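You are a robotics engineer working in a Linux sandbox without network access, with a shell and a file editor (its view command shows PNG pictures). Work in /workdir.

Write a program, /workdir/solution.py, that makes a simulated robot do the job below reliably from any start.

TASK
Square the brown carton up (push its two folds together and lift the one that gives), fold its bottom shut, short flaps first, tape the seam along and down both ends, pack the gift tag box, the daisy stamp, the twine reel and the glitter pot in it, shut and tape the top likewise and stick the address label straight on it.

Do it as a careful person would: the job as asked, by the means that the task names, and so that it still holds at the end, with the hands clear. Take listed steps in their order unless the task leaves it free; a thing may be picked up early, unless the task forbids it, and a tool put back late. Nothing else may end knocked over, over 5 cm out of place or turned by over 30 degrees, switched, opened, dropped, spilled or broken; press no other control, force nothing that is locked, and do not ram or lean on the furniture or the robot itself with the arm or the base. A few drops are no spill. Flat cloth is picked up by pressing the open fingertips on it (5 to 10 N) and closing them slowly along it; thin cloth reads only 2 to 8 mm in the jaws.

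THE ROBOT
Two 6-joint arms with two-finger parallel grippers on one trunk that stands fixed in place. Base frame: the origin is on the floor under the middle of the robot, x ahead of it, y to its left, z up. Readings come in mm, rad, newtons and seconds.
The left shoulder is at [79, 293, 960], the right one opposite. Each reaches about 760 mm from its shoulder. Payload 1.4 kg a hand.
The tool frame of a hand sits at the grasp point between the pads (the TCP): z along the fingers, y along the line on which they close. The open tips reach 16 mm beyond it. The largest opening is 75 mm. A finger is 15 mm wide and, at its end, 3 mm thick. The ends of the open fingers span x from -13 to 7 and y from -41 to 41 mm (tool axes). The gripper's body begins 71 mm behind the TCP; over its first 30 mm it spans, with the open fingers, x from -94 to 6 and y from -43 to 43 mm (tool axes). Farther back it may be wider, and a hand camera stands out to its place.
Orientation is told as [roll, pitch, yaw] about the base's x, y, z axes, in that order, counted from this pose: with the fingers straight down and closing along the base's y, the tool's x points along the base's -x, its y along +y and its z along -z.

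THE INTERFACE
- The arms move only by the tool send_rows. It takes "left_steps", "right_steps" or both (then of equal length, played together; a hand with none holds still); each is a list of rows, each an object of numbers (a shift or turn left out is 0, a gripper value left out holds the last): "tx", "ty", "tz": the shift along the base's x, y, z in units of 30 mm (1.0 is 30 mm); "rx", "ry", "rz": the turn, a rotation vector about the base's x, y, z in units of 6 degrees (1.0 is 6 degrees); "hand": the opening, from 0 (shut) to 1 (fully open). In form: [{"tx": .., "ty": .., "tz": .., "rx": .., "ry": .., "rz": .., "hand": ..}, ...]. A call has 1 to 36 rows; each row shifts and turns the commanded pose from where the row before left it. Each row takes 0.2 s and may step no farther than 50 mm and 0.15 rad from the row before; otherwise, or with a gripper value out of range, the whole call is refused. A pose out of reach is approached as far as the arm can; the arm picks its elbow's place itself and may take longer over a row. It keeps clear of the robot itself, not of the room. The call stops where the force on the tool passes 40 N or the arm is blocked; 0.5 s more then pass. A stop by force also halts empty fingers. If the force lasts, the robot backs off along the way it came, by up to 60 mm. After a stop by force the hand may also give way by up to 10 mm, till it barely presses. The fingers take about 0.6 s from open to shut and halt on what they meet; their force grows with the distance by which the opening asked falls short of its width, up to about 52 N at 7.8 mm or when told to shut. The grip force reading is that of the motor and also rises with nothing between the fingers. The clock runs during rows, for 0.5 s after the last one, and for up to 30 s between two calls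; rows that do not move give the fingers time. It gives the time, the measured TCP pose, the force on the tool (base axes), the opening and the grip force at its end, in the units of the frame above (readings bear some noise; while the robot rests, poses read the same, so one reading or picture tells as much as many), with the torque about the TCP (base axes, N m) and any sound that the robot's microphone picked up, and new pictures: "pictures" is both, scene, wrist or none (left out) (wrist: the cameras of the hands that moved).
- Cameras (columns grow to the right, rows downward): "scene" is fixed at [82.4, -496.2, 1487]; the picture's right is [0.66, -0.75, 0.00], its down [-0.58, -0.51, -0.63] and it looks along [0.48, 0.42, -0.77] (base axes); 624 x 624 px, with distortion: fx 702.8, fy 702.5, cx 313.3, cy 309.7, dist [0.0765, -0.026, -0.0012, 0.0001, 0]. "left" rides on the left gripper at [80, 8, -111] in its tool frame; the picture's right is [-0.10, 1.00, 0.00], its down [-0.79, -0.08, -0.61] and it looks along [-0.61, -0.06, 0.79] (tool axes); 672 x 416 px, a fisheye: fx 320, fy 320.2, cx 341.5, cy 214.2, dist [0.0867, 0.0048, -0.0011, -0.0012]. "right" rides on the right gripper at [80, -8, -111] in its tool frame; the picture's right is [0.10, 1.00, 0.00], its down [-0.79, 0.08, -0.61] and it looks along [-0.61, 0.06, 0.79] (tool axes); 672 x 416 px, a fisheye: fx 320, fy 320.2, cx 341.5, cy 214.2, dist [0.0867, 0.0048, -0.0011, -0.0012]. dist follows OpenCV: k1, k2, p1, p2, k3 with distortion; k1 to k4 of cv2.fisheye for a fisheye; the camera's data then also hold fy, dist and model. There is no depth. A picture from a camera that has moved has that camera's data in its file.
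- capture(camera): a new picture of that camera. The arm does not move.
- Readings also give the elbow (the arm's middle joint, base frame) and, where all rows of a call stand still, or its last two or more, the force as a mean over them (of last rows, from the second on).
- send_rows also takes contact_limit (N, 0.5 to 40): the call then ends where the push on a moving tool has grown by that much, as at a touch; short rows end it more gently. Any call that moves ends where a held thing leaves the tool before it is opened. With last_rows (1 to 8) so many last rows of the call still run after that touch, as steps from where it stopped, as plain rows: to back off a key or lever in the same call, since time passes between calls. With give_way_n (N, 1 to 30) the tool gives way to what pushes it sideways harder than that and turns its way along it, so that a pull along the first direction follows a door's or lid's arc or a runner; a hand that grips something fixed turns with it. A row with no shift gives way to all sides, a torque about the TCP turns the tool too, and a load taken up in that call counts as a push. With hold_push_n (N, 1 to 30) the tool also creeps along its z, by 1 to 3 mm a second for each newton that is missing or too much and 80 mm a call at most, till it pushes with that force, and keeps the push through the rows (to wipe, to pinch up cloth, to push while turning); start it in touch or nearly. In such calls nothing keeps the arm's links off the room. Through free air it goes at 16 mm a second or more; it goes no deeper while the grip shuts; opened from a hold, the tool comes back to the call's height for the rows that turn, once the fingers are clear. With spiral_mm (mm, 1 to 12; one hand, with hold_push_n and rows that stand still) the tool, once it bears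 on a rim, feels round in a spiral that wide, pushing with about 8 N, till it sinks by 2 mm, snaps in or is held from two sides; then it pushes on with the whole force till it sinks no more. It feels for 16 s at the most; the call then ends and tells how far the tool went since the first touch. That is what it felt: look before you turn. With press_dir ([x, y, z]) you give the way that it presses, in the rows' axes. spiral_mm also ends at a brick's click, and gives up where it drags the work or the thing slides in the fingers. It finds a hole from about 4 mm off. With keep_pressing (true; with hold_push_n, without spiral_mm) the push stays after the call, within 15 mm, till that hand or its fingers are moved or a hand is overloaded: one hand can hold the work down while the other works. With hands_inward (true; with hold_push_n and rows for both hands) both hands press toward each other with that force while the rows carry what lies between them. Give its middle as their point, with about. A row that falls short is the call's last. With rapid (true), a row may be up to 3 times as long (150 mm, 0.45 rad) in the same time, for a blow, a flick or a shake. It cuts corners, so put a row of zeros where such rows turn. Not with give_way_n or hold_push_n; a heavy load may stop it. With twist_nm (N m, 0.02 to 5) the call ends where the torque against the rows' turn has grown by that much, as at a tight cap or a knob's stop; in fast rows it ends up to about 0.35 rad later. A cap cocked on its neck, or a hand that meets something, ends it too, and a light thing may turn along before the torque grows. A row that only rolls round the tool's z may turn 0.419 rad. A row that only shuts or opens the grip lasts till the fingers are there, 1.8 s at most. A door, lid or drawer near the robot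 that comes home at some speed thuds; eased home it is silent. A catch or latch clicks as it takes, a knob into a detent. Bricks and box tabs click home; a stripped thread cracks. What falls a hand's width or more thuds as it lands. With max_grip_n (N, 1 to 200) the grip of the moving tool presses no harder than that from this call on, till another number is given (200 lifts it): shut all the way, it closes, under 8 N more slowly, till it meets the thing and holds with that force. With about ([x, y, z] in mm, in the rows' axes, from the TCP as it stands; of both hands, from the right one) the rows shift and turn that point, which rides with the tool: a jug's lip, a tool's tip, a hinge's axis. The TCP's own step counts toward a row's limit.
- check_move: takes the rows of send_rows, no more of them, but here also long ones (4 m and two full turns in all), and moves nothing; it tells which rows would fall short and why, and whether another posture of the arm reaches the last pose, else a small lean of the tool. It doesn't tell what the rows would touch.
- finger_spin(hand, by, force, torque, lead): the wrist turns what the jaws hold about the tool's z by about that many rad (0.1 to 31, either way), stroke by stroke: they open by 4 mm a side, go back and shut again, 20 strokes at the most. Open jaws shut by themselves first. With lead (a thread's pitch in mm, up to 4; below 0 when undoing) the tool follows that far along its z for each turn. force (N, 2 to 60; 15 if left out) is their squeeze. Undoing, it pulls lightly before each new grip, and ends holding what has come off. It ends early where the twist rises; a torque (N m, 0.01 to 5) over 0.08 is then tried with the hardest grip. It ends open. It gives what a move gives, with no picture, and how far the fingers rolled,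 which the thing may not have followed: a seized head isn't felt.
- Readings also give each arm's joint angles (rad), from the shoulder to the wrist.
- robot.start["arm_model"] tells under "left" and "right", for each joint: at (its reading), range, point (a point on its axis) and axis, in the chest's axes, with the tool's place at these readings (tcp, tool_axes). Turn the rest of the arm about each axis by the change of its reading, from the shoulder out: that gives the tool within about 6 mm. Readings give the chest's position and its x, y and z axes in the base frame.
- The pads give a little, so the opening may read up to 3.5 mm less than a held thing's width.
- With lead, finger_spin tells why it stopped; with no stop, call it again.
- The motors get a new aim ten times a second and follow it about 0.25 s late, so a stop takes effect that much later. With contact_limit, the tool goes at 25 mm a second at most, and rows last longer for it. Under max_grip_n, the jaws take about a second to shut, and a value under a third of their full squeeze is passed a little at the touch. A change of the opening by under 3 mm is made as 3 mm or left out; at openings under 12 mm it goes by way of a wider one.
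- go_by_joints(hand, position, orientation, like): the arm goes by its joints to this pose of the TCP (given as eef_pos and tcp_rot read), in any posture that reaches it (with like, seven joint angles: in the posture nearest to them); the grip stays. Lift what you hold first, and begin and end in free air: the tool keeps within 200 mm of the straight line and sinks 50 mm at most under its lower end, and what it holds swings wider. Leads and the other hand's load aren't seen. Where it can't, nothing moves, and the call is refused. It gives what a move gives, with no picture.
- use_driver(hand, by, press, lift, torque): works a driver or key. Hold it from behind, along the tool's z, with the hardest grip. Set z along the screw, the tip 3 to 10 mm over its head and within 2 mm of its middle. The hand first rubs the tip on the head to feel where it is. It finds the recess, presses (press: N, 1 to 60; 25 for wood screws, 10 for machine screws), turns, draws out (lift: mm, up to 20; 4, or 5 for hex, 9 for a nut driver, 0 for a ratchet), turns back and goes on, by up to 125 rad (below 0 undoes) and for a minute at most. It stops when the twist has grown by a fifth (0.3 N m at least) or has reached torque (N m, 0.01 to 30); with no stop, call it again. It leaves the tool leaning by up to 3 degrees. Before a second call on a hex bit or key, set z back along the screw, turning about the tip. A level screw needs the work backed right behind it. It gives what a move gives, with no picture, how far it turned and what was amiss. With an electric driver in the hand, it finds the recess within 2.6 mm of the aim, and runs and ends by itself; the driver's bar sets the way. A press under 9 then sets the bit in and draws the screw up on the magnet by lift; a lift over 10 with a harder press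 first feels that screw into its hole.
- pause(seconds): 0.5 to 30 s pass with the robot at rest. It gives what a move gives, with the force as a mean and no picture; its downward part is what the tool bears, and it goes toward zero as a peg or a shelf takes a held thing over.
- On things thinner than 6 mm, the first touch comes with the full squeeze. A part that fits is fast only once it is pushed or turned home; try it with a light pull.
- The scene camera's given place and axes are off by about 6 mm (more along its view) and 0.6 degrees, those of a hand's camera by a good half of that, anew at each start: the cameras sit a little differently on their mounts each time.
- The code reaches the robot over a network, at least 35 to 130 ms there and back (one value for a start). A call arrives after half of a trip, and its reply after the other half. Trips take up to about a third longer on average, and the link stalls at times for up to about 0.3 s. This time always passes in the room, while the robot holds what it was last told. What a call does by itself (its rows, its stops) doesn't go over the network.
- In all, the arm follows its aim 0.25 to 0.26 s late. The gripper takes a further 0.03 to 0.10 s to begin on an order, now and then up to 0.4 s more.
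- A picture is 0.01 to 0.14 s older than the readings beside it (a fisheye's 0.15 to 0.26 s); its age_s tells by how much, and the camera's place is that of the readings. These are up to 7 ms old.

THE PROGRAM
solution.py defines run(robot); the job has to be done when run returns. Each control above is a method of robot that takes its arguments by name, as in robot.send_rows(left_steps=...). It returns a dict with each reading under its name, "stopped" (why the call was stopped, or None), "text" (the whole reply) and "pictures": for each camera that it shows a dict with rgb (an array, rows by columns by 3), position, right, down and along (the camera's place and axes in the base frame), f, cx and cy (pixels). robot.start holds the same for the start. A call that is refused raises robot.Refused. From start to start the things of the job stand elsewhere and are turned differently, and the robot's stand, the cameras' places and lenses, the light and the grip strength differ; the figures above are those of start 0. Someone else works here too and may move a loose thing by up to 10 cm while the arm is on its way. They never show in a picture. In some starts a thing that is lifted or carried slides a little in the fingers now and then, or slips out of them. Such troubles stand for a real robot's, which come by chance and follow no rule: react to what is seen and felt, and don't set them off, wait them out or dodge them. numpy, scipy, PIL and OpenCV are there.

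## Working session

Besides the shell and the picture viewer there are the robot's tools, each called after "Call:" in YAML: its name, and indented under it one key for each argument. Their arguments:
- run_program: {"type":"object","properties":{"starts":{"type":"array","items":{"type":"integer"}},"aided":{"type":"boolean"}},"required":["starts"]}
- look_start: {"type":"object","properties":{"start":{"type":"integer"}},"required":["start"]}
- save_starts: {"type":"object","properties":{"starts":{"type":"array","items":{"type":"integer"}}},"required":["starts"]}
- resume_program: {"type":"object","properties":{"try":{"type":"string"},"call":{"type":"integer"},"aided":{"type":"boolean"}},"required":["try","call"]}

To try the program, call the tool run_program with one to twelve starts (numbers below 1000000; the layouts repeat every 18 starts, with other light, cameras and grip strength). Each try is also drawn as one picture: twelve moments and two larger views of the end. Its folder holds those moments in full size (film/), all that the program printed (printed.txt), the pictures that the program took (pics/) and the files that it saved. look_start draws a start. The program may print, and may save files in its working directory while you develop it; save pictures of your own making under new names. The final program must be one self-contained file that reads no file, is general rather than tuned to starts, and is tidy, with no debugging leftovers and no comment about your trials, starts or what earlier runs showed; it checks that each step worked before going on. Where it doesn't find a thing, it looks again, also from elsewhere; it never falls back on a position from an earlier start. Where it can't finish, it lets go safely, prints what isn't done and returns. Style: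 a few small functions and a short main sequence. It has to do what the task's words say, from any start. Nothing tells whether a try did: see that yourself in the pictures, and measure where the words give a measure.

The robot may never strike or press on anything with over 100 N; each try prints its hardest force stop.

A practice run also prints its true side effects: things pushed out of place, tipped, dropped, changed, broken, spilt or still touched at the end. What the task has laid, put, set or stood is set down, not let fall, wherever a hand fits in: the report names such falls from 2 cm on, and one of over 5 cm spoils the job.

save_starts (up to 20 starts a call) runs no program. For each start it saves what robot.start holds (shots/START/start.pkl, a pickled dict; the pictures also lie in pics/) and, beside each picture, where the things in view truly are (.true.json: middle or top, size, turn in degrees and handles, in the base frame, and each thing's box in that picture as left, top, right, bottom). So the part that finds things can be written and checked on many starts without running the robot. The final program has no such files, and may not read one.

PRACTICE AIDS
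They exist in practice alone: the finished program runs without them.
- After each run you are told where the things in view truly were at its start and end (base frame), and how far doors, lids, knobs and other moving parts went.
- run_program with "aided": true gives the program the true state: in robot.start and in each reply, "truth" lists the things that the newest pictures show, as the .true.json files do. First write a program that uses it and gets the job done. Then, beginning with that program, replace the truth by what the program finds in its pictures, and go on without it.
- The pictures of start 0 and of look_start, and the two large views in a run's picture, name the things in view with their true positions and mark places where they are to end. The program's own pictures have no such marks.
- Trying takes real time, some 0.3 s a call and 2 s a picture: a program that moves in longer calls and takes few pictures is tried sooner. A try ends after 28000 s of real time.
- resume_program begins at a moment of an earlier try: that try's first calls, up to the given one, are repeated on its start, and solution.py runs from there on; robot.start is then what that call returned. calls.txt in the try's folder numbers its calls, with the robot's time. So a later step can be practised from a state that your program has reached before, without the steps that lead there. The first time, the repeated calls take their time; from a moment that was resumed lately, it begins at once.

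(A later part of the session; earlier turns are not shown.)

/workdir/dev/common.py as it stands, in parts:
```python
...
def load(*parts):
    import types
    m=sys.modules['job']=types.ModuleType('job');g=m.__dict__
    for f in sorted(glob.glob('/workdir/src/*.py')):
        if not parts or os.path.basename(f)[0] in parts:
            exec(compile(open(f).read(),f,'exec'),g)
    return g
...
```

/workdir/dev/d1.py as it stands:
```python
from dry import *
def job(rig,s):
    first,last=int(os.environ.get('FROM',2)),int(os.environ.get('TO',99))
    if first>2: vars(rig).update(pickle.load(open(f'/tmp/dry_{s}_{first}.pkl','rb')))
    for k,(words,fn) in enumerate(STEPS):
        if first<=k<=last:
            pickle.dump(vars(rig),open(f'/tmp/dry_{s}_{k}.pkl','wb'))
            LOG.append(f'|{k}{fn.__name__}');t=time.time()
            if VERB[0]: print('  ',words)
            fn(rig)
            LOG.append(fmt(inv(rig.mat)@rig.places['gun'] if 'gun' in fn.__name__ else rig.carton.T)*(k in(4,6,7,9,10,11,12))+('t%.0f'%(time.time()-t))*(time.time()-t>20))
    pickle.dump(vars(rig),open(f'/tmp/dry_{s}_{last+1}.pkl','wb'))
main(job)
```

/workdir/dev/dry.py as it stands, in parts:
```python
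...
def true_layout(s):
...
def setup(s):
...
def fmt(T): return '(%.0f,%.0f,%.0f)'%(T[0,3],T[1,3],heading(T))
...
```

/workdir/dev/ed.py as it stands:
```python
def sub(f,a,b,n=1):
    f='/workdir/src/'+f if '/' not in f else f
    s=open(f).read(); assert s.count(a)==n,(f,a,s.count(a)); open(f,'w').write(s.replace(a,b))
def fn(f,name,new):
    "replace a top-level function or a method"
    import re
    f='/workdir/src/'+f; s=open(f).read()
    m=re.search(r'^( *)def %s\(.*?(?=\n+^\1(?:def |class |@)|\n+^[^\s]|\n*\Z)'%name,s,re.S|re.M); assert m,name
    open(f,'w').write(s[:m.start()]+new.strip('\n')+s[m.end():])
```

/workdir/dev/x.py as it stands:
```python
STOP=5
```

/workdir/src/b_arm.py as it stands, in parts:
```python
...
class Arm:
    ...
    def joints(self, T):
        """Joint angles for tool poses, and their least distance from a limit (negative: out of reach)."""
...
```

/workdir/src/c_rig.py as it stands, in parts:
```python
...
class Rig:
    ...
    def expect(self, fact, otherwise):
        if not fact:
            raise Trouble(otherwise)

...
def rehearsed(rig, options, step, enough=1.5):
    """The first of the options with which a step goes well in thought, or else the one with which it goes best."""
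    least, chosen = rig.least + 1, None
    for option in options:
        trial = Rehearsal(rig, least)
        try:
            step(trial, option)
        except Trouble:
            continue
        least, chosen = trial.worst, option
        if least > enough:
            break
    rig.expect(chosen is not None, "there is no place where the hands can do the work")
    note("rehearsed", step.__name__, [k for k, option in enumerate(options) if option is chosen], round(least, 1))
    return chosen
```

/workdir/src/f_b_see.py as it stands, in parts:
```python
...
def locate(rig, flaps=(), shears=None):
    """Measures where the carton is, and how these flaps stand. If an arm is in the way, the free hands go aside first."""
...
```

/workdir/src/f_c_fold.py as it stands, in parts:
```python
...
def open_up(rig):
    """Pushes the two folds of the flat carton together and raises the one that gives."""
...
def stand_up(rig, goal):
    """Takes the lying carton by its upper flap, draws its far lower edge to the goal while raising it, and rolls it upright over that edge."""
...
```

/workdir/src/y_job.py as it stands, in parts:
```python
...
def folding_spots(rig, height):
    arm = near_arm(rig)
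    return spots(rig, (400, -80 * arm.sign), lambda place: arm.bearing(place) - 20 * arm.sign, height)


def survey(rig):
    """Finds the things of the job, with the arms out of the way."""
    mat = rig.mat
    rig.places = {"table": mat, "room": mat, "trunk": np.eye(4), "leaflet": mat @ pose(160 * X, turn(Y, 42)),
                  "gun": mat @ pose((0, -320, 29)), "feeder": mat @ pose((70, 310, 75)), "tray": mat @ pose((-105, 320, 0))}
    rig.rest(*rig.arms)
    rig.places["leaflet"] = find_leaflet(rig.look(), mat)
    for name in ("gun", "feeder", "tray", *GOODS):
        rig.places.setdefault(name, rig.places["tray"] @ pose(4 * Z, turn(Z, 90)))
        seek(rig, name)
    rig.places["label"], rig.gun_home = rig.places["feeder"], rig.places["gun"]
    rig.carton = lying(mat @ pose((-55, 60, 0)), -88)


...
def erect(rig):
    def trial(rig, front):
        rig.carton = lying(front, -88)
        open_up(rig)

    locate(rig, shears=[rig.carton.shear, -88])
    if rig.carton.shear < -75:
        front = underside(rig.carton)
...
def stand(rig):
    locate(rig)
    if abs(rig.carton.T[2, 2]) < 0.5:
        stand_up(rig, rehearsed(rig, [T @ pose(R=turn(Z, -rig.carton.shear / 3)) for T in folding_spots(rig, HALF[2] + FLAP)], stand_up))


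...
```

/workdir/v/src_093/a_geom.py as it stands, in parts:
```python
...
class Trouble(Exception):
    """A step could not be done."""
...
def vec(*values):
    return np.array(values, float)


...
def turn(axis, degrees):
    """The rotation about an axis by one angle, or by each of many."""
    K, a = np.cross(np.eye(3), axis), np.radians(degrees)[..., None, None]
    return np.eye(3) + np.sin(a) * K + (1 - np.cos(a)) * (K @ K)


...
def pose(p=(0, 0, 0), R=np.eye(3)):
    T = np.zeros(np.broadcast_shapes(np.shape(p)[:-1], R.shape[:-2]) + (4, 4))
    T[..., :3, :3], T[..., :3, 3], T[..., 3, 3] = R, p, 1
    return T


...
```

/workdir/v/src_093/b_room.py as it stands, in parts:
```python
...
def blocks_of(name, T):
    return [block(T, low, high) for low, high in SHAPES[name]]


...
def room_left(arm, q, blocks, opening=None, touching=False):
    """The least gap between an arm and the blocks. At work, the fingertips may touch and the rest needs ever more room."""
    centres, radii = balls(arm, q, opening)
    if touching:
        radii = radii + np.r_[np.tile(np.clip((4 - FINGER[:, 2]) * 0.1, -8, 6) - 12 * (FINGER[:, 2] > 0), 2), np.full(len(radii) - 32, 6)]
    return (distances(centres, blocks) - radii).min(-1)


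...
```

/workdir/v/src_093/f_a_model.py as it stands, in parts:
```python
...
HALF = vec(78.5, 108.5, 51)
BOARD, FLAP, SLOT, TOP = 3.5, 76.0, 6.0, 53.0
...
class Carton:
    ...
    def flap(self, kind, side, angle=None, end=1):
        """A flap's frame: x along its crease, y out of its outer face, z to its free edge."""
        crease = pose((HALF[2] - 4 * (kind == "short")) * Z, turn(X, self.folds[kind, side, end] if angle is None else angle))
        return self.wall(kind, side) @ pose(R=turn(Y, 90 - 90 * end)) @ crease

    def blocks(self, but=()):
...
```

```bash
cd /workdir/dev; FROM=2 TO=3 OMP_NUM_THREADS=1 python3 d1.py 1 v 2>&1 | tail -18; python3 - <<'E'
from dry import *
for s in range(18):
    d=true_layout(s);print(s,'mat',fmt(d['mat']),'flat',fmt(d['flat']),'tray',fmt(d['tray']),'gun',fmt(d['gun']),'label',fmt(d['label']))
E
```

```text
       choose plan_opening left 97.0 2.0
       open_up erect right 0.0 3.5
   stand it up
         (trial) either stand_up right -3.8 -3.0
         (trial) either stand_up right -3.8 -3.0
         (trial) either stand_up right -3.8 -3.0
         (trial) either stand_up right -3.8 -3.0
         (trial) either stand_up right -3.8 -3.0
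         (trial) either stand_up right -3.8 -3.0
         (trial) either stand_up right -3.8 -3.0
         (trial) either stand_up right -3.8 -3.0
         (trial) either stand_up right -3.8 -3.0
         (trial) either stand_up right -3.8 -3.0
         (trial) either stand_up right -3.8 -3.0
         (trial) either stand_up right -3.8 -3.0
         (trial) either stand_up right -3.8 -3.0
         (trial) either stand_up right -3.8 -3.0
1 |2erect <0:2.0> r6 l2 S21/28 r3  |3stand TROUBLE there is no place where the hands can do the work cpu4
0 mat (531,-159,-0) flat (492,-116,-16) tray (420,158,-2) gun (505,-488,6) label (610,172,2)
1 mat (430,-151,0) flat (375,-114,-5) tray (320,173,0) gun (481,-465,3) label (495,143,-4)
2 mat (437,-93,-0) flat (388,-23,3) tray (330,206,11) gun (439,-376,12) label (501,184,-0)
3 mat (543,-146,-0) flat (504,-72,-7) tray (439,163,3) gun (512,-455,16) label (604,150,1)
4 mat (596,-201,-1) flat (539,-126,-24) tray (481,125,-17) gun (543,-471,8) label (671,102,8)
5 mat (588,236,45) flat (495,226,31) tray (271,391,34) gun (810,-30,48) label (420,503,41)
6 mat (462,-138,0) flat (404,-73,10) tray (370,173,-0) gun (463,-441,-5) label (546,169,-1)
7 mat (544,-194,-0) flat (502,-127,-14) tray (419,128,-5) gun (552,-478,-2) label (596,93,5)
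8 mat (482,-195,0) flat (410,-133,2) tray (380,117,-0) gun (528,-508,0) label (548,102,-3)
9 mat (464,-144,-0) flat (440,-81,-21) tray (370,173,0) gun (459,-452,-9) label (548,162,-14)
10 mat (380,-156,-0) flat (303,-90,4) tray (291,163,-5) gun (435,-486,9) label (463,166,-14)
11 mat (579,-154,-0) flat (514,-88,4) tray (484,164,6) gun (580,-489,3) label (653,160,-4)
12 mat (448,-98,-0) flat (396,-21,-20) tray (325,225,-7) gun (428,-397,7) label (512,215,5)
13 mat (573,178,46) flat (469,180,55) tray (250,368,27) gun (822,-10,49) label (377,494,36)
14 mat (593,234,45) flat (511,233,45) tray (276,390,45) gun (806,-22,45) label (431,517,45)
15 mat (580,-195,-0) flat (526,-151,8) tray (470,123,-0) gun (564,-485,-16) label (647,86,-5)
16 mat (474,-195,0) flat (414,-138,1) tray (370,123,0) gun (445,-527,0) label (569,103,0)
17 mat (489,-184,1) flat (429,-130,1) tray (370,123,-0) gun (463,-517,1) label (569,103,-0)
```

```bash
cd /workdir/dev; cat > t1.py <<'E'
from dry import *
s=int(sys.argv[1]);rig=setup(s);vars(rig).update(pickle.load(open(f'/tmp/dry_{s}_3.pkl','rb')))
carton=rig.carton
for first,along,yaw,roll in itertools.product((-15,-45,-60),(-70,-40,0,40,70),(-70,-50,0,50,70),(0,180)):
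    F=carton.flap('long',1,first)
    T=F@pose((along,0,42),turn(Y,yaw)@turn(X,180)@turn(Z,roll))
    T=np.array([pose(vec(-45,0,8))@T,T])
    for arm in rig.arms:
        q,m=arm.joints(T)
        if m.min()>0.04: print(first,along,yaw,roll,arm.side,m.min().round(2),{n:room_left(arm,q,blocks_of(n,P),0.8,True).min().round() for n,P in rig.places.items() if room_left(arm,q,blocks_of(n,P),0.8,True).min()<10},room_left(arm,q,carton.blocks(but=[('long',1,1)]),0.8,True).round())
E
python3 t1.py 10 | sed 's/np.float..//g' | head -40
```

```text
-15 -70 -70 180 left 0.11 {'trunk': (-82.0)} [ 25. -13.]
-15 -70 -50 0 left 0.16 {'trunk': (-64.0)} [ -1. -18.]
-15 -70 -50 0 right 0.07 {'trunk': (-103.0)} [ -1. -18.]
-15 -70 -50 180 left 0.43 {'trunk': (-83.0)} [33.  4.]
-15 -70 -50 180 right 0.1 {'trunk': (-121.0)} [33.  4.]
-15 -70 0 0 right 0.05 {'trunk': (-83.0)} [28.  4.]
-15 -70 70 180 right 0.17 {'trunk': (-45.0)} [-21. -24.]
-15 -40 -70 0 left 0.08 {'trunk': (-66.0)} [-19. -24.]
-15 -40 -70 180 left 0.21 {'trunk': (-79.0)} [ 29. -13.]
-15 -40 -70 180 right 0.07 {'trunk': (-127.0)} [ 29. -13.]
-15 -40 -50 0 left 0.16 {'trunk': (-63.0)} [-16. -23.]
-15 -40 -50 0 right 0.17 {'trunk': (-100.0)} [-16. -23.]
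-15 -40 -50 180 left 0.53 {'trunk': (-83.0)} [47. 11.]
-15 -40 -50 180 right 0.09 {'trunk': (-118.0)} [47. 11.]
-15 -40 50 180 right 0.18 {'trunk': (-53.0)} [-10. -19.]
-15 -40 70 0 right 0.1 {'trunk': (-77.0)} [-18. -26.]
-15 -40 70 180 right 0.3 {'table': (7.0), 'trunk': (-45.0)} [-11. -24.]
-15 0 -70 0 left 0.21 {'trunk': (-62.0)} [-14. -25.]
-15 0 -70 0 right 0.07 {'table': (3.0), 'trunk': (-45.0)} [-20. -32.]
-15 0 -70 180 left 0.34 {'trunk': (-77.0)} [ 4. -4.]
-15 0 -70 180 right 0.16 {'trunk': (-124.0)} [ 4. -4.]
-15 0 -50 0 left 0.16 {'trunk': (-63.0)} [-12. -15.]
-15 0 -50 0 right 0.31 {'trunk': (-95.0)} [-12. -15.]
-15 0 -50 180 left 0.66 {'trunk': (-83.0)} [24.  9.]
-15 0 -50 180 right 0.06 {'trunk': (-115.0)} [24.  9.]
-15 0 50 180 right 0.3 {'trunk': (-39.0)} [-10. -24.]
-15 0 70 0 right 0.14 {'trunk': (-77.0)} [12. -8.]
-15 0 70 180 right 0.17 {'table': (4.0), 'trunk': (-45.0)} [-19. -24.]
-15 40 -70 0 left 0.22 {'trunk': (-58.0)} [ -8. -24.]
-15 40 -70 0 right 0.21 {'table': (5.0), 'trunk': (-45.0)} [-39. -49.]
-15 40 -70 180 left 0.48 {'trunk': (-77.0)} [-18. -26.]
-15 40 -70 180 right 0.13 {'trunk': (-119.0)} [-18. -26.]
-15 40 -50 0 left 0.16 {'trunk': (-63.0)} [8. 1.]
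-15 40 -50 0 right 0.27 {'trunk': (-89.0)} [  8. -29.]
-15 40 -50 180 left 0.76 {'trunk': (-80.0)} [  7. -12.]
-15 40 50 0 right 0.07 {'trunk': (-79.0)} [32. -6.]
-15 40 50 180 right 0.3 {'trunk': (-39.0)} [  2. -13.]
-15 40 70 0 right 0.16 {'trunk': (-68.0)} [ 25. -17.]
-15 70 -70 0 left 0.22 {'trunk': (-55.0)} [  5. -24.]
-15 70 -70 0 right 0.29 {'table': (7.0), 'trunk': (-45.0)} [-35. -31.]
```

```bash
cd /workdir; ls runs/093_start16 runs/093_start16/film | head -40 | tr '\n' ' '; python3 -c "
import cv2;im=cv2.imread('runs/093_start16/film.png');print(im.shape);cv2.imwrite('v/a.png',cv2.resize(im,None,fx=.7,fy=.7,interpolation=cv2.INTER_AREA))"
```

```text
runs/093_start16: calls.txt ck_0.pkl ck_1.pkl ck_2.pkl ck_3.pkl ck_4.pkl ck_5.pkl ck_6.pkl film film.png log.txt pics printed.txt solution.py trace.txt truth.pkl v_0059_find_gun.pkl v_0060_find_feeder.pkl v_0061_find_tray.pkl v_0062_find_box.pkl v_0063_find_stamp.pkl v_0064_find_reel.pkl v_0065_find_pot.pkl v_0066_carton.pkl v_0086_carton.pkl v_0087_carton.pkl v_0096_raised.pkl v_0098_stood.pkl v_0102_carton.pkl v_0116_carton.pkl v_0117_carton.pkl v_0118_carton.pkl v_0127_bent.pkl v_0132_carton.pkl v_0169_folded.pkl v_0175_carton.pkl v_0184_bent.pkl v_0189_carton.pkl v_0217_folded.pkl (1000, 1280, 3)
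```

View /workdir/v/a.png

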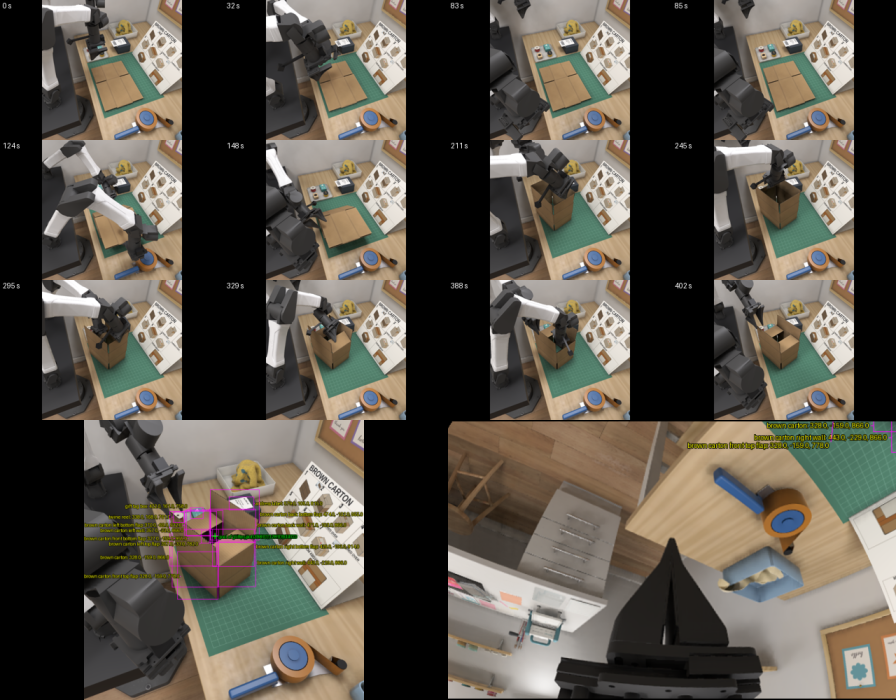

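```bash
cd /workdir; python3 - <<'E'
import sys; sys.path.insert(0,'/workdir/dev')
from ed import *
sub('y_job.py','''        open_up(rig)

    locate(rig, shears=[rig''','''        open_up(rig)
        stand_up(rig, standing_spots(rig)[0])

    locate(rig, shears=[rig''')
sub('y_job.py','''def survey(rig):''','''def standing_spots(rig):
    return [T @ pose(R=turn(Z, -rig.carton.shear / 3)) for T in folding_spots(rig, HALF[2] + FLAP)]


def survey(rig):''')
sub('y_job.py','rehearsed(rig, [T @ pose(R=turn(Z, -rig.carton.shear / 3)) for T in folding_spots(rig, HALF[2] + FLAP)], stand_up)','rehearsed(rig, standing_spots(rig), stand_up)')
sub('c_rig.py','''    rig.expect(chosen is not None, "there is no place where the hands can do the work")
''','''    if chosen is None:
        raise Trouble("there is no place where the hands can do the work")
''')
E
cd dev; time FROM=2 TO=3 OMP_NUM_THREADS=1 python3 d1.py 1,10,2,4 2>&1 | sort -n; cd ..;  echo "STOP=99" > dev/x.py; ./build.sh dev/x.py
```

```text
1 |2erect <1:0.6> r8 r6 l1 S21/25 r3  |3stand <0:6.1> l6  cpu4
2 |2erect <0:0.4> r2 l0 S22/28 r4  |3stand <0:4.5> r4  cpu2
4 |2erect <1:-0.2> r7 r4 l1 S17/18 r-0!  |3stand <0:3.9> r4  cpu3
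10 |2erect <1:2.2> r8 r2 l3 S23/23 r2  |3stand <0:5.2> l5  cpu4
real	0m7.543s
user	0m13.607s
sys	0m0.267s
```

Call:
run_program:
  starts: [0,2,8,10,11,16]
  aided: true

```text
start 0: the program ran to its end; ended at 527 s after 254 calls; force stops 0; side effects: order gun was pushed out of place; picture: runs/094_start0/film.png
truly, at the start (base frame, mm): gift tag box middle [473.0, 194.0, 758.0], turned -92.0 degrees; brown carton inside top [452.0, -91.0, 818.0], turned -107.0 degrees; daisy stamp middle [387.0, 120.0, 756.0], turned -92.0 degrees; twine reel middle [390.0, 204.0, 761.0], turned -92.0 degrees; glitter pot middle [471.0, 109.0, 761.0], turned -92.0 degrees; address label middle [620.0, 174.0, 815.0], turned -88.0 degrees; picking tray middle [430.0, 160.0, 746.0], turned -92.0 degrees; brown carton back bottom flap middle [365.0, -221.0, 751.0], turned to 0.0 degrees (shut 90.0, open 0.0); brown carton front bottom flap middle [410.0, -78.0, 742.0], turned to 0.0 degrees (shut 90.0, open 0.0); brown carton left bottom flap middle [422.0, -50.0, 748.0], turned to 0.0 degrees (shut 90.0, open 0.0); brown carton right bottom flap middle [360.0, -251.0, 744.0], turned to -0.0 degrees (shut 90.0, open 0.0); label feeder middle [646.0, 175.0, 777.0], turned -88.0 degrees; brown carton back wall middle [450.0, -247.0, 751.0], turned to 178.0 degrees (shut 90.0, open 0.0); brown carton left wall middle [503.0, -75.0, 748.0], turned to 2.0 degrees (shut 90.0, open 0.0); brown carton right wall middle [441.0, -276.0, 744.0], turned to 2.0 degrees (shut 90.0, open 0.0); brown carton left top flap middle [584.0, -101.0, 748.0], turned to 0.0 degrees (shut 90.0, open 0.0)
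truly, at the end (base frame, mm): brown carton middle [349.0, -121.0, 866.0], turned -64.0 degrees; gift tag box middle [473.0, 194.0, 758.0], turned -92.0 degrees; brown carton inside top [418.0, -87.0, 911.0], turned -64.0 degrees; daisy stamp middle [387.0, 120.0, 756.0], turned -92.0 degrees; twine reel middle [390.0, 204.0, 761.0], turned -92.0 degrees; glitter pot middle [471.0, 109.0, 761.0], turned -92.0 degrees; address label middle [620.0, 174.0, 815.0], turned -88.0 degrees; picking tray middle [430.0, 160.0, 746.0], turned -92.0 degrees; brown carton left wall middle [373.0, 6.0, 866.0], turned to 87.4 degrees (shut 90.0, open 0.0); brown carton front bottom flap middle [348.0, -121.0, 955.0], turned to -0.4 degrees (shut 90.0, open 0.0); brown carton left bottom flap middle [388.0, -29.0, 912.0], turned to 92.3 degrees (shut 90.0, open 0.0); blue tape gun middle [502.0, -483.0, 769.0], turned 45.0 degrees; brown carton left top flap middle [372.0, 7.0, 782.0], turned to -1.3 degrees (shut 90.0, open 0.0); brown carton right bottom flap middle [451.0, -151.0, 915.0], turned to 87.1 degrees (shut 90.0, open 0.0); brown carton right wall middle [466.0, -186.0, 866.0], turned to 87.4 degrees (shut 90.0, open 0.0)
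truly, parts that move: brown carton back bottom flap turns from 90 (shut) to 0 (open) degrees: 0 at the start, -18.5 to 13.7 on the way, 1.3 at the end; brown carton front bottom flap turns from 90 (shut) to 0 (open) degrees: 0 at the start, -5.8 to 0.2 on the way, -0.4 at the end; brown carton left bottom flap turns from 90 (shut) to 0 (open) degrees: 0 at the start, -6.2 to 154.2 on the way, 92.3 at the end; brown carton right bottom flap turns from 90 (shut) to 0 (open) degrees: -0 at the start, -8.9 to 142.2 on the way, 87.1 at the end; brown carton back wall turns from 90 (shut) to 0 (open) degrees: 178 at the start, 45 to 178 on the way, 92.6 at the end; brown carton left wall turns from 90 (shut) to 0 (open) degrees: 2 at the start, 2 to 135 on the way, 87.4 at the end; brown carton right wall turns from 90 (shut) to 0 (open) degrees: 2 at the start, 2 to 135 on the way, 87.4 at the end; brown carton left top flap turns from 90 (shut) to 0 (open) degrees: 0 at the start, -1.4 to 0 on the way, -1.3 at the end
Trouble: there is no place where the hands can do the work.
Trouble: there is no place where the hands can do the work.
Trouble: there is no place where the hands can do the work.
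GAVE UP 7 fold the bottom's long flaps

start 2: the program ran to its end; ended at 284 s after 169 calls; force stops 0; side effects: none; picture: runs/094_start2/film.png
truly, at the start (base frame, mm): brown carton middle [384.0, -28.0, 742.0], turned -88.0 degrees; gift tag box middle [375.0, 251.0, 758.0], turned -79.0 degrees; brown carton inside top [340.0, -30.0, 818.0], turned -88.0 degrees; daisy stamp middle [307.0, 159.0, 756.0], turned -79.0 degrees; twine reel middle [291.0, 241.0, 761.0], turned -79.0 degrees; glitter pot middle [391.0, 167.0, 761.0], turned -79.0 degrees; address label middle [511.0, 186.0, 815.0], turned -90.0 degrees; brown carton left bottom flap middle [298.0, -1.0, 748.0], turned to 0.0 degrees (shut 90.0, open 0.0); brown carton front bottom flap middle [295.0, -31.0, 742.0], turned to 0.0 degrees (shut 90.0, open 0.0); picking tray middle [340.0, 208.0, 746.0], turned -79.0 degrees; brown carton left wall middle [383.0, 2.0, 748.0], turned to 2.0 degrees (shut 90.0, open 0.0); brown carton back bottom flap middle [300.0, -181.0, 751.0], turned to 0.0 degrees (shut 90.0, open 0.0); brown carton back wall middle [389.0, -178.0, 751.0], turned to 178.0 degrees (shut 90.0, open 0.0); brown carton right bottom flap middle [305.0, -211.0, 744.0], turned to -0.0 degrees (shut 90.0, open 0.0); brown carton left top flap middle [468.0, 5.0, 748.0], turned to 0.0 degrees (shut 90.0, open 0.0); brown carton front top flap middle [473.0, -25.0, 742.0], turned to 0.0 degrees (shut 90.0, open 0.0)
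truly, at the end (base frame, mm): brown carton middle [384.0, -28.0, 742.0], turned -88.0 degrees; gift tag box middle [375.0, 251.0, 758.0], turned -79.0 degrees; brown carton inside top [340.0, -30.0, 818.0], turned -88.0 degrees; daisy stamp middle [307.0, 159.0, 756.0], turned -79.0 degrees; twine reel middle [291.0, 241.0, 761.0], turned -79.0 degrees; glitter pot middle [391.0, 167.0, 761.0], turned -79.0 degrees; address label middle [511.0, 186.0, 815.0], turned -90.0 degrees; picking tray middle [340.0, 208.0, 746.0], turned -79.0 degrees; blue tape gun middle [439.0, -376.0, 769.0], turned 12.0 degrees; brown carton right bottom flap middle [305.0, -211.0, 744.0], turned to -0.0 degrees (shut 90.0, open 0.0); brown carton back bottom flap middle [300.0, -181.0, 751.0], turned to 0.0 degrees (shut 90.0, open 0.0); label feeder middle [537.0, 186.0, 777.0], turned -90.0 degrees
truly, parts that move: brown carton left bottom flap turns from 90 (shut) to 0 (open) degrees: 0 at the start, 0 to 0 on the way, 0 at the end; brown carton front bottom flap turns from 90 (shut) to 0 (open) degrees: 0 at the start, 0 to 0 on the way, 0 at the end; brown carton left wall turns from 90 (shut) to 0 (open) degrees: 2 at the start, 2 to 2 on the way, 2 at the end; brown carton back bottom flap turns from 90 (shut) to 0 (open) degrees: 0 at the start, 0 to 0 on the way, 0 at the end; brown carton back wall turns from 90 (shut) to 0 (open) degrees: 178 at the start, 178 to 178 on the way, 178 at the end; brown carton right bottom flap turns from 90 (shut) to 0 (open) degrees: -0 at the start, -0 to -0 on the way, -0 at the end; brown carton left top flap turns from 90 (shut) to 0 (open) degrees: 0 at the start, 0 to 0 on the way, 0 at the end; brown carton front top flap turns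 from 90 (shut) to 0 (open) degrees: 0 at the start, 0 to 0 on the way, 0 at the end
Trouble: the twine reel was not found.
Trouble: the twine reel was not found.
Trouble: the twine reel was not found.
GAVE UP 1 find the things

start 8: the program ran to its end; ended at 194 s after 122 calls; force stops 0; side effects: none; picture: runs/094_start8/film.png
truly, at the start (base frame, mm): brown carton middle [410.0, -136.0, 742.0], turned -90.0 degrees; gift tag box middle [433.0, 154.0, 758.0], turned -90.0 degrees; brown carton inside top [365.0, -136.0, 818.0], turned -90.0 degrees; daisy stamp middle [348.0, 77.0, 756.0], turned -90.0 degrees; twine reel middle [349.0, 161.0, 761.0], turned -90.0 degrees; glitter pot middle [432.0, 69.0, 761.0], turned -90.0 degrees; address label middle [558.0, 104.0, 815.0], turned -93.0 degrees; brown carton left bottom flap middle [325.0, -106.0, 748.0], turned to 0.0 degrees (shut 90.0, open 0.0); brown carton front bottom flap middle [321.0, -136.0, 742.0], turned to 0.0 degrees (shut 90.0, open 0.0); brown carton left wall middle [409.0, -106.0, 748.0], turned to 2.0 degrees (shut 90.0, open 0.0); brown carton back bottom flap middle [322.0, -286.0, 751.0], turned to 0.0 degrees (shut 90.0, open 0.0); brown carton back wall middle [411.0, -286.0, 751.0], turned to 178.0 degrees (shut 90.0, open 0.0); brown carton left top flap middle [494.0, -105.0, 748.0], turned to 0.0 degrees (shut 90.0, open 0.0); brown carton right bottom flap middle [326.0, -316.0, 744.0], turned to -0.0 degrees (shut 90.0, open 0.0); brown carton front top flap middle [498.0, -135.0, 742.0], turned to 0.0 degrees (shut 90.0, open 0.0); picking tray middle [390.0, 119.0, 746.0], turned -90.0 degrees
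truly, at the end (base frame, mm): brown carton middle [410.0, -136.0, 742.0], turned -90.0 degrees; gift tag box middle [433.0, 154.0, 758.0], turned -90.0 degrees; brown carton inside top [365.0, -136.0, 818.0], turned -90.0 degrees; daisy stamp middle [348.0, 77.0, 756.0], turned -90.0 degrees; twine reel middle [349.0, 161.0, 761.0], turned -90.0 degrees; glitter pot middle [432.0, 69.0, 761.0], turned -90.0 degrees; address label middle [558.0, 104.0, 815.0], turned -93.0 degrees; picking tray middle [390.0, 119.0, 746.0], turned -90.0 degrees; brown carton right bottom flap middle [326.0, -316.0, 744.0], turned to -0.0 degrees (shut 90.0, open 0.0); brown carton back bottom flap middle [322.0, -286.0, 751.0], turned to 0.0 degrees (shut 90.0, open 0.0); brown carton right wall middle [411.0, -316.0, 744.0], turned to 2.0 degrees (shut 90.0, open 0.0); brown carton back wall middle [411.0, -286.0, 751.0], turned to 178.0 degrees (shut 90.0, open 0.0); label feeder middle [584.0, 103.0, 777.0], turned -93.0 degrees
truly, parts that move: brown carton left bottom flap turns from 90 (shut) to 0 (open) degrees: 0 at the start, 0 to 0 on the way, 0 at the end; brown carton front bottom flap turns from 90 (shut) to 0 (open) degrees: 0 at the start, 0 to 0 on the way, 0 at the end; brown carton left wall turns from 90 (shut) to 0 (open) degrees: 2 at the start, 2 to 2 on the way, 2 at the end; brown carton back bottom flap turns from 90 (shut) to 0 (open) degrees: 0 at the start, 0 to 0 on the way, 0 at the end; brown carton back wall turns from 90 (shut) to 0 (open) degrees: 178 at the start, 178 to 178 on the way, 178 at the end; brown carton left top flap turns from 90 (shut) to 0 (open) degrees: 0 at the start, 0 to 0 on the way, 0 at the end; brown carton right bottom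 flap turns from 90 (shut) to 0 (open) degrees: -0 at the start, -0 to -0 on the way, -0 at the end; brown carton front top flap turns from 90 (shut) to 0 (open) degrees: 0 at the start, 0 to 0 on the way, 0 at the end
Trouble: the gift tag box was not found.
Trouble: the gift tag box was not found.
Trouble: the gift tag box was not found.
GAVE UP 1 find the things

start 10: the program ran to its end; ended at 149 s after 102 calls; force stops 0; side effects: none; picture: runs/094_start10/film.png
truly, at the start (base frame, mm): brown carton middle [306.0, -81.0, 742.0], turned -87.0 degrees; gift tag box middle [346.0, 197.0, 758.0], turned -95.0 degrees; brown carton inside top [261.0, -84.0, 818.0], turned -87.0 degrees; daisy stamp middle [256.0, 127.0, 756.0], turned -95.0 degrees; twine reel middle [263.0, 211.0, 761.0], turned -95.0 degrees; glitter pot middle [339.0, 112.0, 761.0], turned -95.0 degrees; address label middle [473.0, 168.0, 815.0], turned -104.0 degrees; brown carton left wall middle [304.0, -51.0, 748.0], turned to 2.0 degrees (shut 90.0, open 0.0); brown carton left top flap middle [389.0, -46.0, 748.0], turned to 0.0 degrees (shut 90.0, open 0.0); picking tray middle [301.0, 165.0, 746.0], turned -95.0 degrees; brown carton front top flap middle [394.0, -76.0, 742.0], turned to 0.0 degrees (shut 90.0, open 0.0); brown carton left bottom flap middle [219.0, -56.0, 748.0], turned to 0.0 degrees (shut 90.0, open 0.0); brown carton front bottom flap middle [217.0, -86.0, 742.0], turned to 0.0 degrees (shut 90.0, open 0.0); label feeder middle [498.0, 162.0, 777.0], turned -104.0 degrees; brown carton back wall middle [314.0, -231.0, 751.0], turned to 178.0 degrees (shut 90.0, open 0.0); brown carton back top flap middle [403.0, -226.0, 751.0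], turned to 0.0 degrees (shut 90.0, open 0.0)
truly, at the end (base frame, mm): brown carton middle [306.0, -81.0, 742.0], turned -87.0 degrees; gift tag box middle [346.0, 197.0, 758.0], turned -95.0 degrees; brown carton inside top [261.0, -84.0, 818.0], turned -87.0 degrees; daisy stamp middle [256.0, 127.0, 756.0], turned -95.0 degrees; twine reel middle [263.0, 211.0, 761.0], turned -95.0 degrees; glitter pot middle [339.0, 112.0, 761.0], turned -95.0 degrees; address label middle [473.0, 168.0, 815.0], turned -104.0 degrees; picking tray middle [301.0, 165.0, 746.0], turned -95.0 degrees; brown carton right bottom flap middle [231.0, -266.0, 744.0], turned to -0.0 degrees (shut 90.0, open 0.0); brown carton back bottom flap middle [225.0, -236.0, 751.0], turned to 0.0 degrees (shut 90.0, open 0.0); label feeder middle [498.0, 162.0, 777.0], turned -104.0 degrees; brown carton right wall middle [316.0, -261.0, 744.0], turned to 2.0 degrees (shut 90.0, open 0.0); blue tape gun middle [442.0, -472.0, 769.0], turned 9.0 degrees; brown carton back wall middle [314.0, -231.0, 751.0], turned to 178.0 degrees (shut 90.0, open 0.0); yellow t-shirt middle [618.0, 365.0, 778.0], its own corners (two of the hem, then the upper outer ends) [[650.0, 268.0, 747.0], [653.0, 360.0, 745.0], [690.0, 434.0, 748.0], [523.0, 331.0, 745.0]], the middle of its top edge [578.0, 460.0, 755.0], 23% lying open; sorting tub middle [607.0, 367.0, 770.0], turned 0.0 degrees
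truly, parts that move: brown carton left wall turns from 90 (shut) to 0 (open) degrees: 2 at the start, 2 to 2 on the way, 2 at the end; brown carton left top flap turns from 90 (shut) to 0 (open) degrees: 0 at the start, 0 to 0 on the way, 0 at the end; brown carton front top flap turns from 90 (shut) to 0 (open) degrees: 0 at the start, 0 to 0 on the way, 0 at the end; brown carton left bottom flap turns from 90 (shut) to 0 (open) degrees: 0 at the start, 0 to 0 on the way, 0 at the end; brown carton front bottom flap turns from 90 (shut) to 0 (open) degrees: 0 at the start, 0 to 0 on the way, 0 at the end; brown carton back wall turns from 90 (shut) to 0 (open) degrees: 178 at the start, 178 to 178 on the way, 178 at the end; brown carton back top flap turns from 90 (shut) to 0 (open) degrees: 0 at the start, 0 to 0 on the way, 0 at the end; brown carton right bottom flap turns from 90 (shut) to 0 (open) degrees: -0 at the start, -0 to -0 on the way, -0 at the end
Trouble: the carton is not to be seen as it should stand.
Trouble: the carton is not to be seen as it should stand.
Trouble: the carton is not to be seen as it should stand.
GAVE UP 2 open the carton

start 11: the program ran to its end; ended at 967 s after 569 calls; force stops 0; side effects: none; picture: runs/094_start11/film.png
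truly, at the start (base frame, mm): brown carton middle [518.0, -81.0, 742.0], turned -86.0 degrees; gift tag box middle [532.0, 205.0, 758.0], turned -84.0 degrees; brown carton inside top [474.0, -84.0, 818.0], turned -86.0 degrees; daisy stamp middle [457.0, 120.0, 756.0], turned -84.0 degrees; twine reel middle [448.0, 203.0, 761.0], turned -84.0 degrees; glitter pot middle [541.0, 121.0, 761.0], turned -84.0 degrees; address label middle [663.0, 162.0, 815.0], turned -94.0 degrees; brown carton left bottom flap middle [432.0, -57.0, 748.0], turned to 0.0 degrees (shut 90.0, open 0.0); brown carton front bottom flap middle [430.0, -87.0, 742.0], turned to 0.0 degrees (shut 90.0, open 0.0); brown carton back bottom flap middle [439.0, -236.0, 751.0], turned to 0.0 degrees (shut 90.0, open 0.0); brown carton left wall middle [516.0, -51.0, 748.0], turned to 2.0 degrees (shut 90.0, open 0.0); brown carton right bottom flap middle [445.0, -266.0, 744.0], turned to -0.0 degrees (shut 90.0, open 0.0); brown carton back wall middle [528.0, -231.0, 751.0], turned to 178.0 degrees (shut 90.0, open 0.0); picking tray middle [494.0, 166.0, 746.0], turned -84.0 degrees; brown carton right wall middle [530.0, -261.0, 744.0], turned to 2.0 degrees (shut 90.0, open 0.0); brown carton left top flap middle [601.0, -46.0, 748.0], turned to 0.0 degrees (shut 90.0, open 0.0)
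truly, at the end (base frame, mm): brown carton middle [512.0, -199.0, 792.0], turned -88.0 degrees; gift tag box middle [476.0, -175.0, 761.0], turned 84.0 degrees; daisy stamp middle [457.0, 120.0, 756.0], turned -84.0 degrees; twine reel middle [448.0, 203.0, 761.0], turned -84.0 degrees; glitter pot middle [541.0, 121.0, 761.0], turned -84.0 degrees; address label middle [663.0, 162.0, 815.0], turned -94.0 degrees; brown carton right top flap middle [439.0, -309.0, 877.0], turned to 0.8 degrees (shut 90.0, open 0.0); brown carton back top flap middle [359.0, -206.0, 881.0], turned to 1.3 degrees (shut 90.0, open 0.0); brown carton right wall middle [439.0, -309.0, 792.0], turned to 89.5 degrees (shut 90.0, open 0.0); picking tray middle [494.0, 166.0, 746.0], turned -84.0 degrees; brown carton back wall middle [358.0, -206.0, 792.0], turned to 90.5 degrees (shut 90.0, open 0.0); brown carton right bottom flap middle [437.0, -271.0, 746.0], turned to 89.8 degrees (shut 90.0, open 0.0)
truly, parts that move: brown carton left bottom flap turns from 90 (shut) to 0 (open) degrees: 0 at the start, -1.3 to 151.2 on the way, 89.8 at the end; brown carton front bottom flap turns from 90 (shut) to 0 (open) degrees: 0 at the start, -2.5 to 90.3 on the way, 90.1 at the end; brown carton back bottom flap turns from 90 (shut) to 0 (open) degrees: 0 at the start, -15 to 90.3 on the way, 90.1 at the end; brown carton left wall turns from 90 (shut) to 0 (open) degrees: 2 at the start, 2 to 135 on the way, 89.5 at the end; brown carton right bottom flap turns from 90 (shut) to 0 (open) degrees: -0 at the start, -0.7 to 144.4 on the way, 89.8 at the end; brown carton back wall turns from 90 (shut) to 0 (open) degrees: 178 at the start, 45 to 178 on the way, 90.5 at the end; brown carton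 right wall turns from 90 (shut) to 0 (open) degrees: 2 at the start, 2 to 135 on the way, 89.5 at the end; brown carton left top flap turns from 90 (shut) to 0 (open) degrees: 0 at the start, -1.4 to 0.4 on the way, 0.4 at the end
Trouble: the carton is not to be seen as it should stand.
Trouble: the carton is not to be seen as it should stand.
Trouble: the carton is not to be seen as it should stand.
GAVE UP 10 pack the goods

start 16: the program ran to its end; ended at 698 s after 382 calls; force stops 0; side effects: order gun was pushed out of place; picture: runs/094_start16/film.png
truly, at the start (base frame, mm): brown carton middle [425.0, -140.0, 742.0], turned -90.0 degrees; gift tag box middle [422.0, 160.0, 758.0], turned -90.0 degrees; brown carton inside top [380.0, -140.0, 818.0], turned -90.0 degrees; daisy stamp middle [338.0, 83.0, 756.0], turned -90.0 degrees; twine reel middle [338.0, 167.0, 761.0], turned -90.0 degrees; glitter pot middle [422.0, 75.0, 761.0], turned -90.0 degrees; address label middle [579.0, 105.0, 815.0], turned -90.0 degrees; brown carton left bottom flap middle [340.0, -110.0, 748.0], turned to 0.0 degrees (shut 90.0, open 0.0); brown carton front bottom flap middle [336.0, -140.0, 742.0], turned to 0.0 degrees (shut 90.0, open 0.0); picking tray middle [380.0, 125.0, 746.0], turned -90.0 degrees; brown carton left wall middle [425.0, -110.0, 748.0], turned to 2.0 degrees (shut 90.0, open 0.0); brown carton back bottom flap middle [336.0, -290.0, 751.0], turned to 0.0 degrees (shut 90.0, open 0.0); brown carton left top flap middle [510.0, -110.0, 748.0], turned to 0.0 degrees (shut 90.0, open 0.0); brown carton back wall middle [425.0, -290.0, 751.0], turned to 178.0 degrees (shut 90.0, open 0.0); brown carton front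 top flap middle [514.0, -140.0, 742.0], turned to 0.0 degrees (shut 90.0, open 0.0); brown carton right bottom flap middle [340.0, -320.0, 744.0], turned to -0.0 degrees (shut 90.0, open 0.0)
truly, at the end (base frame, mm): brown carton middle [403.0, -193.0, 866.0], turned -44.0 degrees; gift tag box middle [422.0, 161.0, 758.0], turned -90.0 degrees; brown carton inside top [456.0, -138.0, 911.0], turned -44.0 degrees; daisy stamp middle [338.0, 84.0, 756.0], turned -90.0 degrees; twine reel middle [338.0, 168.0, 761.0], turned -90.0 degrees; glitter pot middle [422.0, 76.0, 761.0], turned -90.0 degrees; address label middle [579.0, 105.0, 815.0], turned -90.0 degrees; picking tray middle [380.0, 126.0, 746.0], turned -90.0 degrees; blue tape gun middle [459.0, -517.0, 769.0], turned 31.0 degrees; brown carton left wall middle [380.0, -65.0, 866.0], turned to 88.8 degrees (shut 90.0, open 0.0); brown carton front bottom flap middle [424.0, -171.0, 940.0], turned to 52.9 degrees (shut 90.0, open 0.0); brown carton left bottom flap middle [407.0, -92.0, 909.0], turned to 96.3 degrees (shut 90.0, open 0.0); label feeder middle [605.0, 105.0, 777.0], turned -90.0 degrees; brown carton left top flap middle [380.0, -65.0, 782.0], turned to -0.5 degrees (shut 90.0, open 0.0)
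truly, parts that move: brown carton left bottom flap turns from 90 (shut) to 0 (open) degrees: 0 at the start, -3.4 to 160.4 on the way, 96.3 at the end; brown carton front bottom flap turns from 90 (shut) to 0 (open) degrees: 0 at the start, -6.7 to 90.4 on the way, 52.9 at the end; brown carton left wall turns from 90 (shut) to 0 (open) degrees: 2 at the start, 2 to 135 on the way, 88.8 at the end; brown carton back bottom flap turns from 90 (shut) to 0 (open) degrees: 0 at the start, -18.4 to 90.4 on the way, 53.1 at the end; brown carton left top flap turns from 90 (shut) to 0 (open) degrees: 0 at the start, -0.7 to 0 on the way, -0.5 at the end; brown carton back wall turns from 90 (shut) to 0 (open) degrees: 178 at the start, 45 to 178 on the way, 91.2 at the end; brown carton front top flap turns from 90 (shut) to 0 (open) degrees: 0 at the start, -2.3 to 2.3 on the way, -0.5 at the end; brown carton right bottom flap turns from 90 (shut) to 0 (open) degrees: -0 at the start, -0.7 to 143.9 on the way, 88 at the end
Trouble: a short flap sprang back.
Trouble: a hand was stopped: stopped in row 4 (right hand): the held thing left the tool; the commanded pose is now the measured one.
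Trouble: the right hand cannot get at its work.
Trouble: the right hand cannot get at its work.
GAVE UP 8 tape the bottom
```

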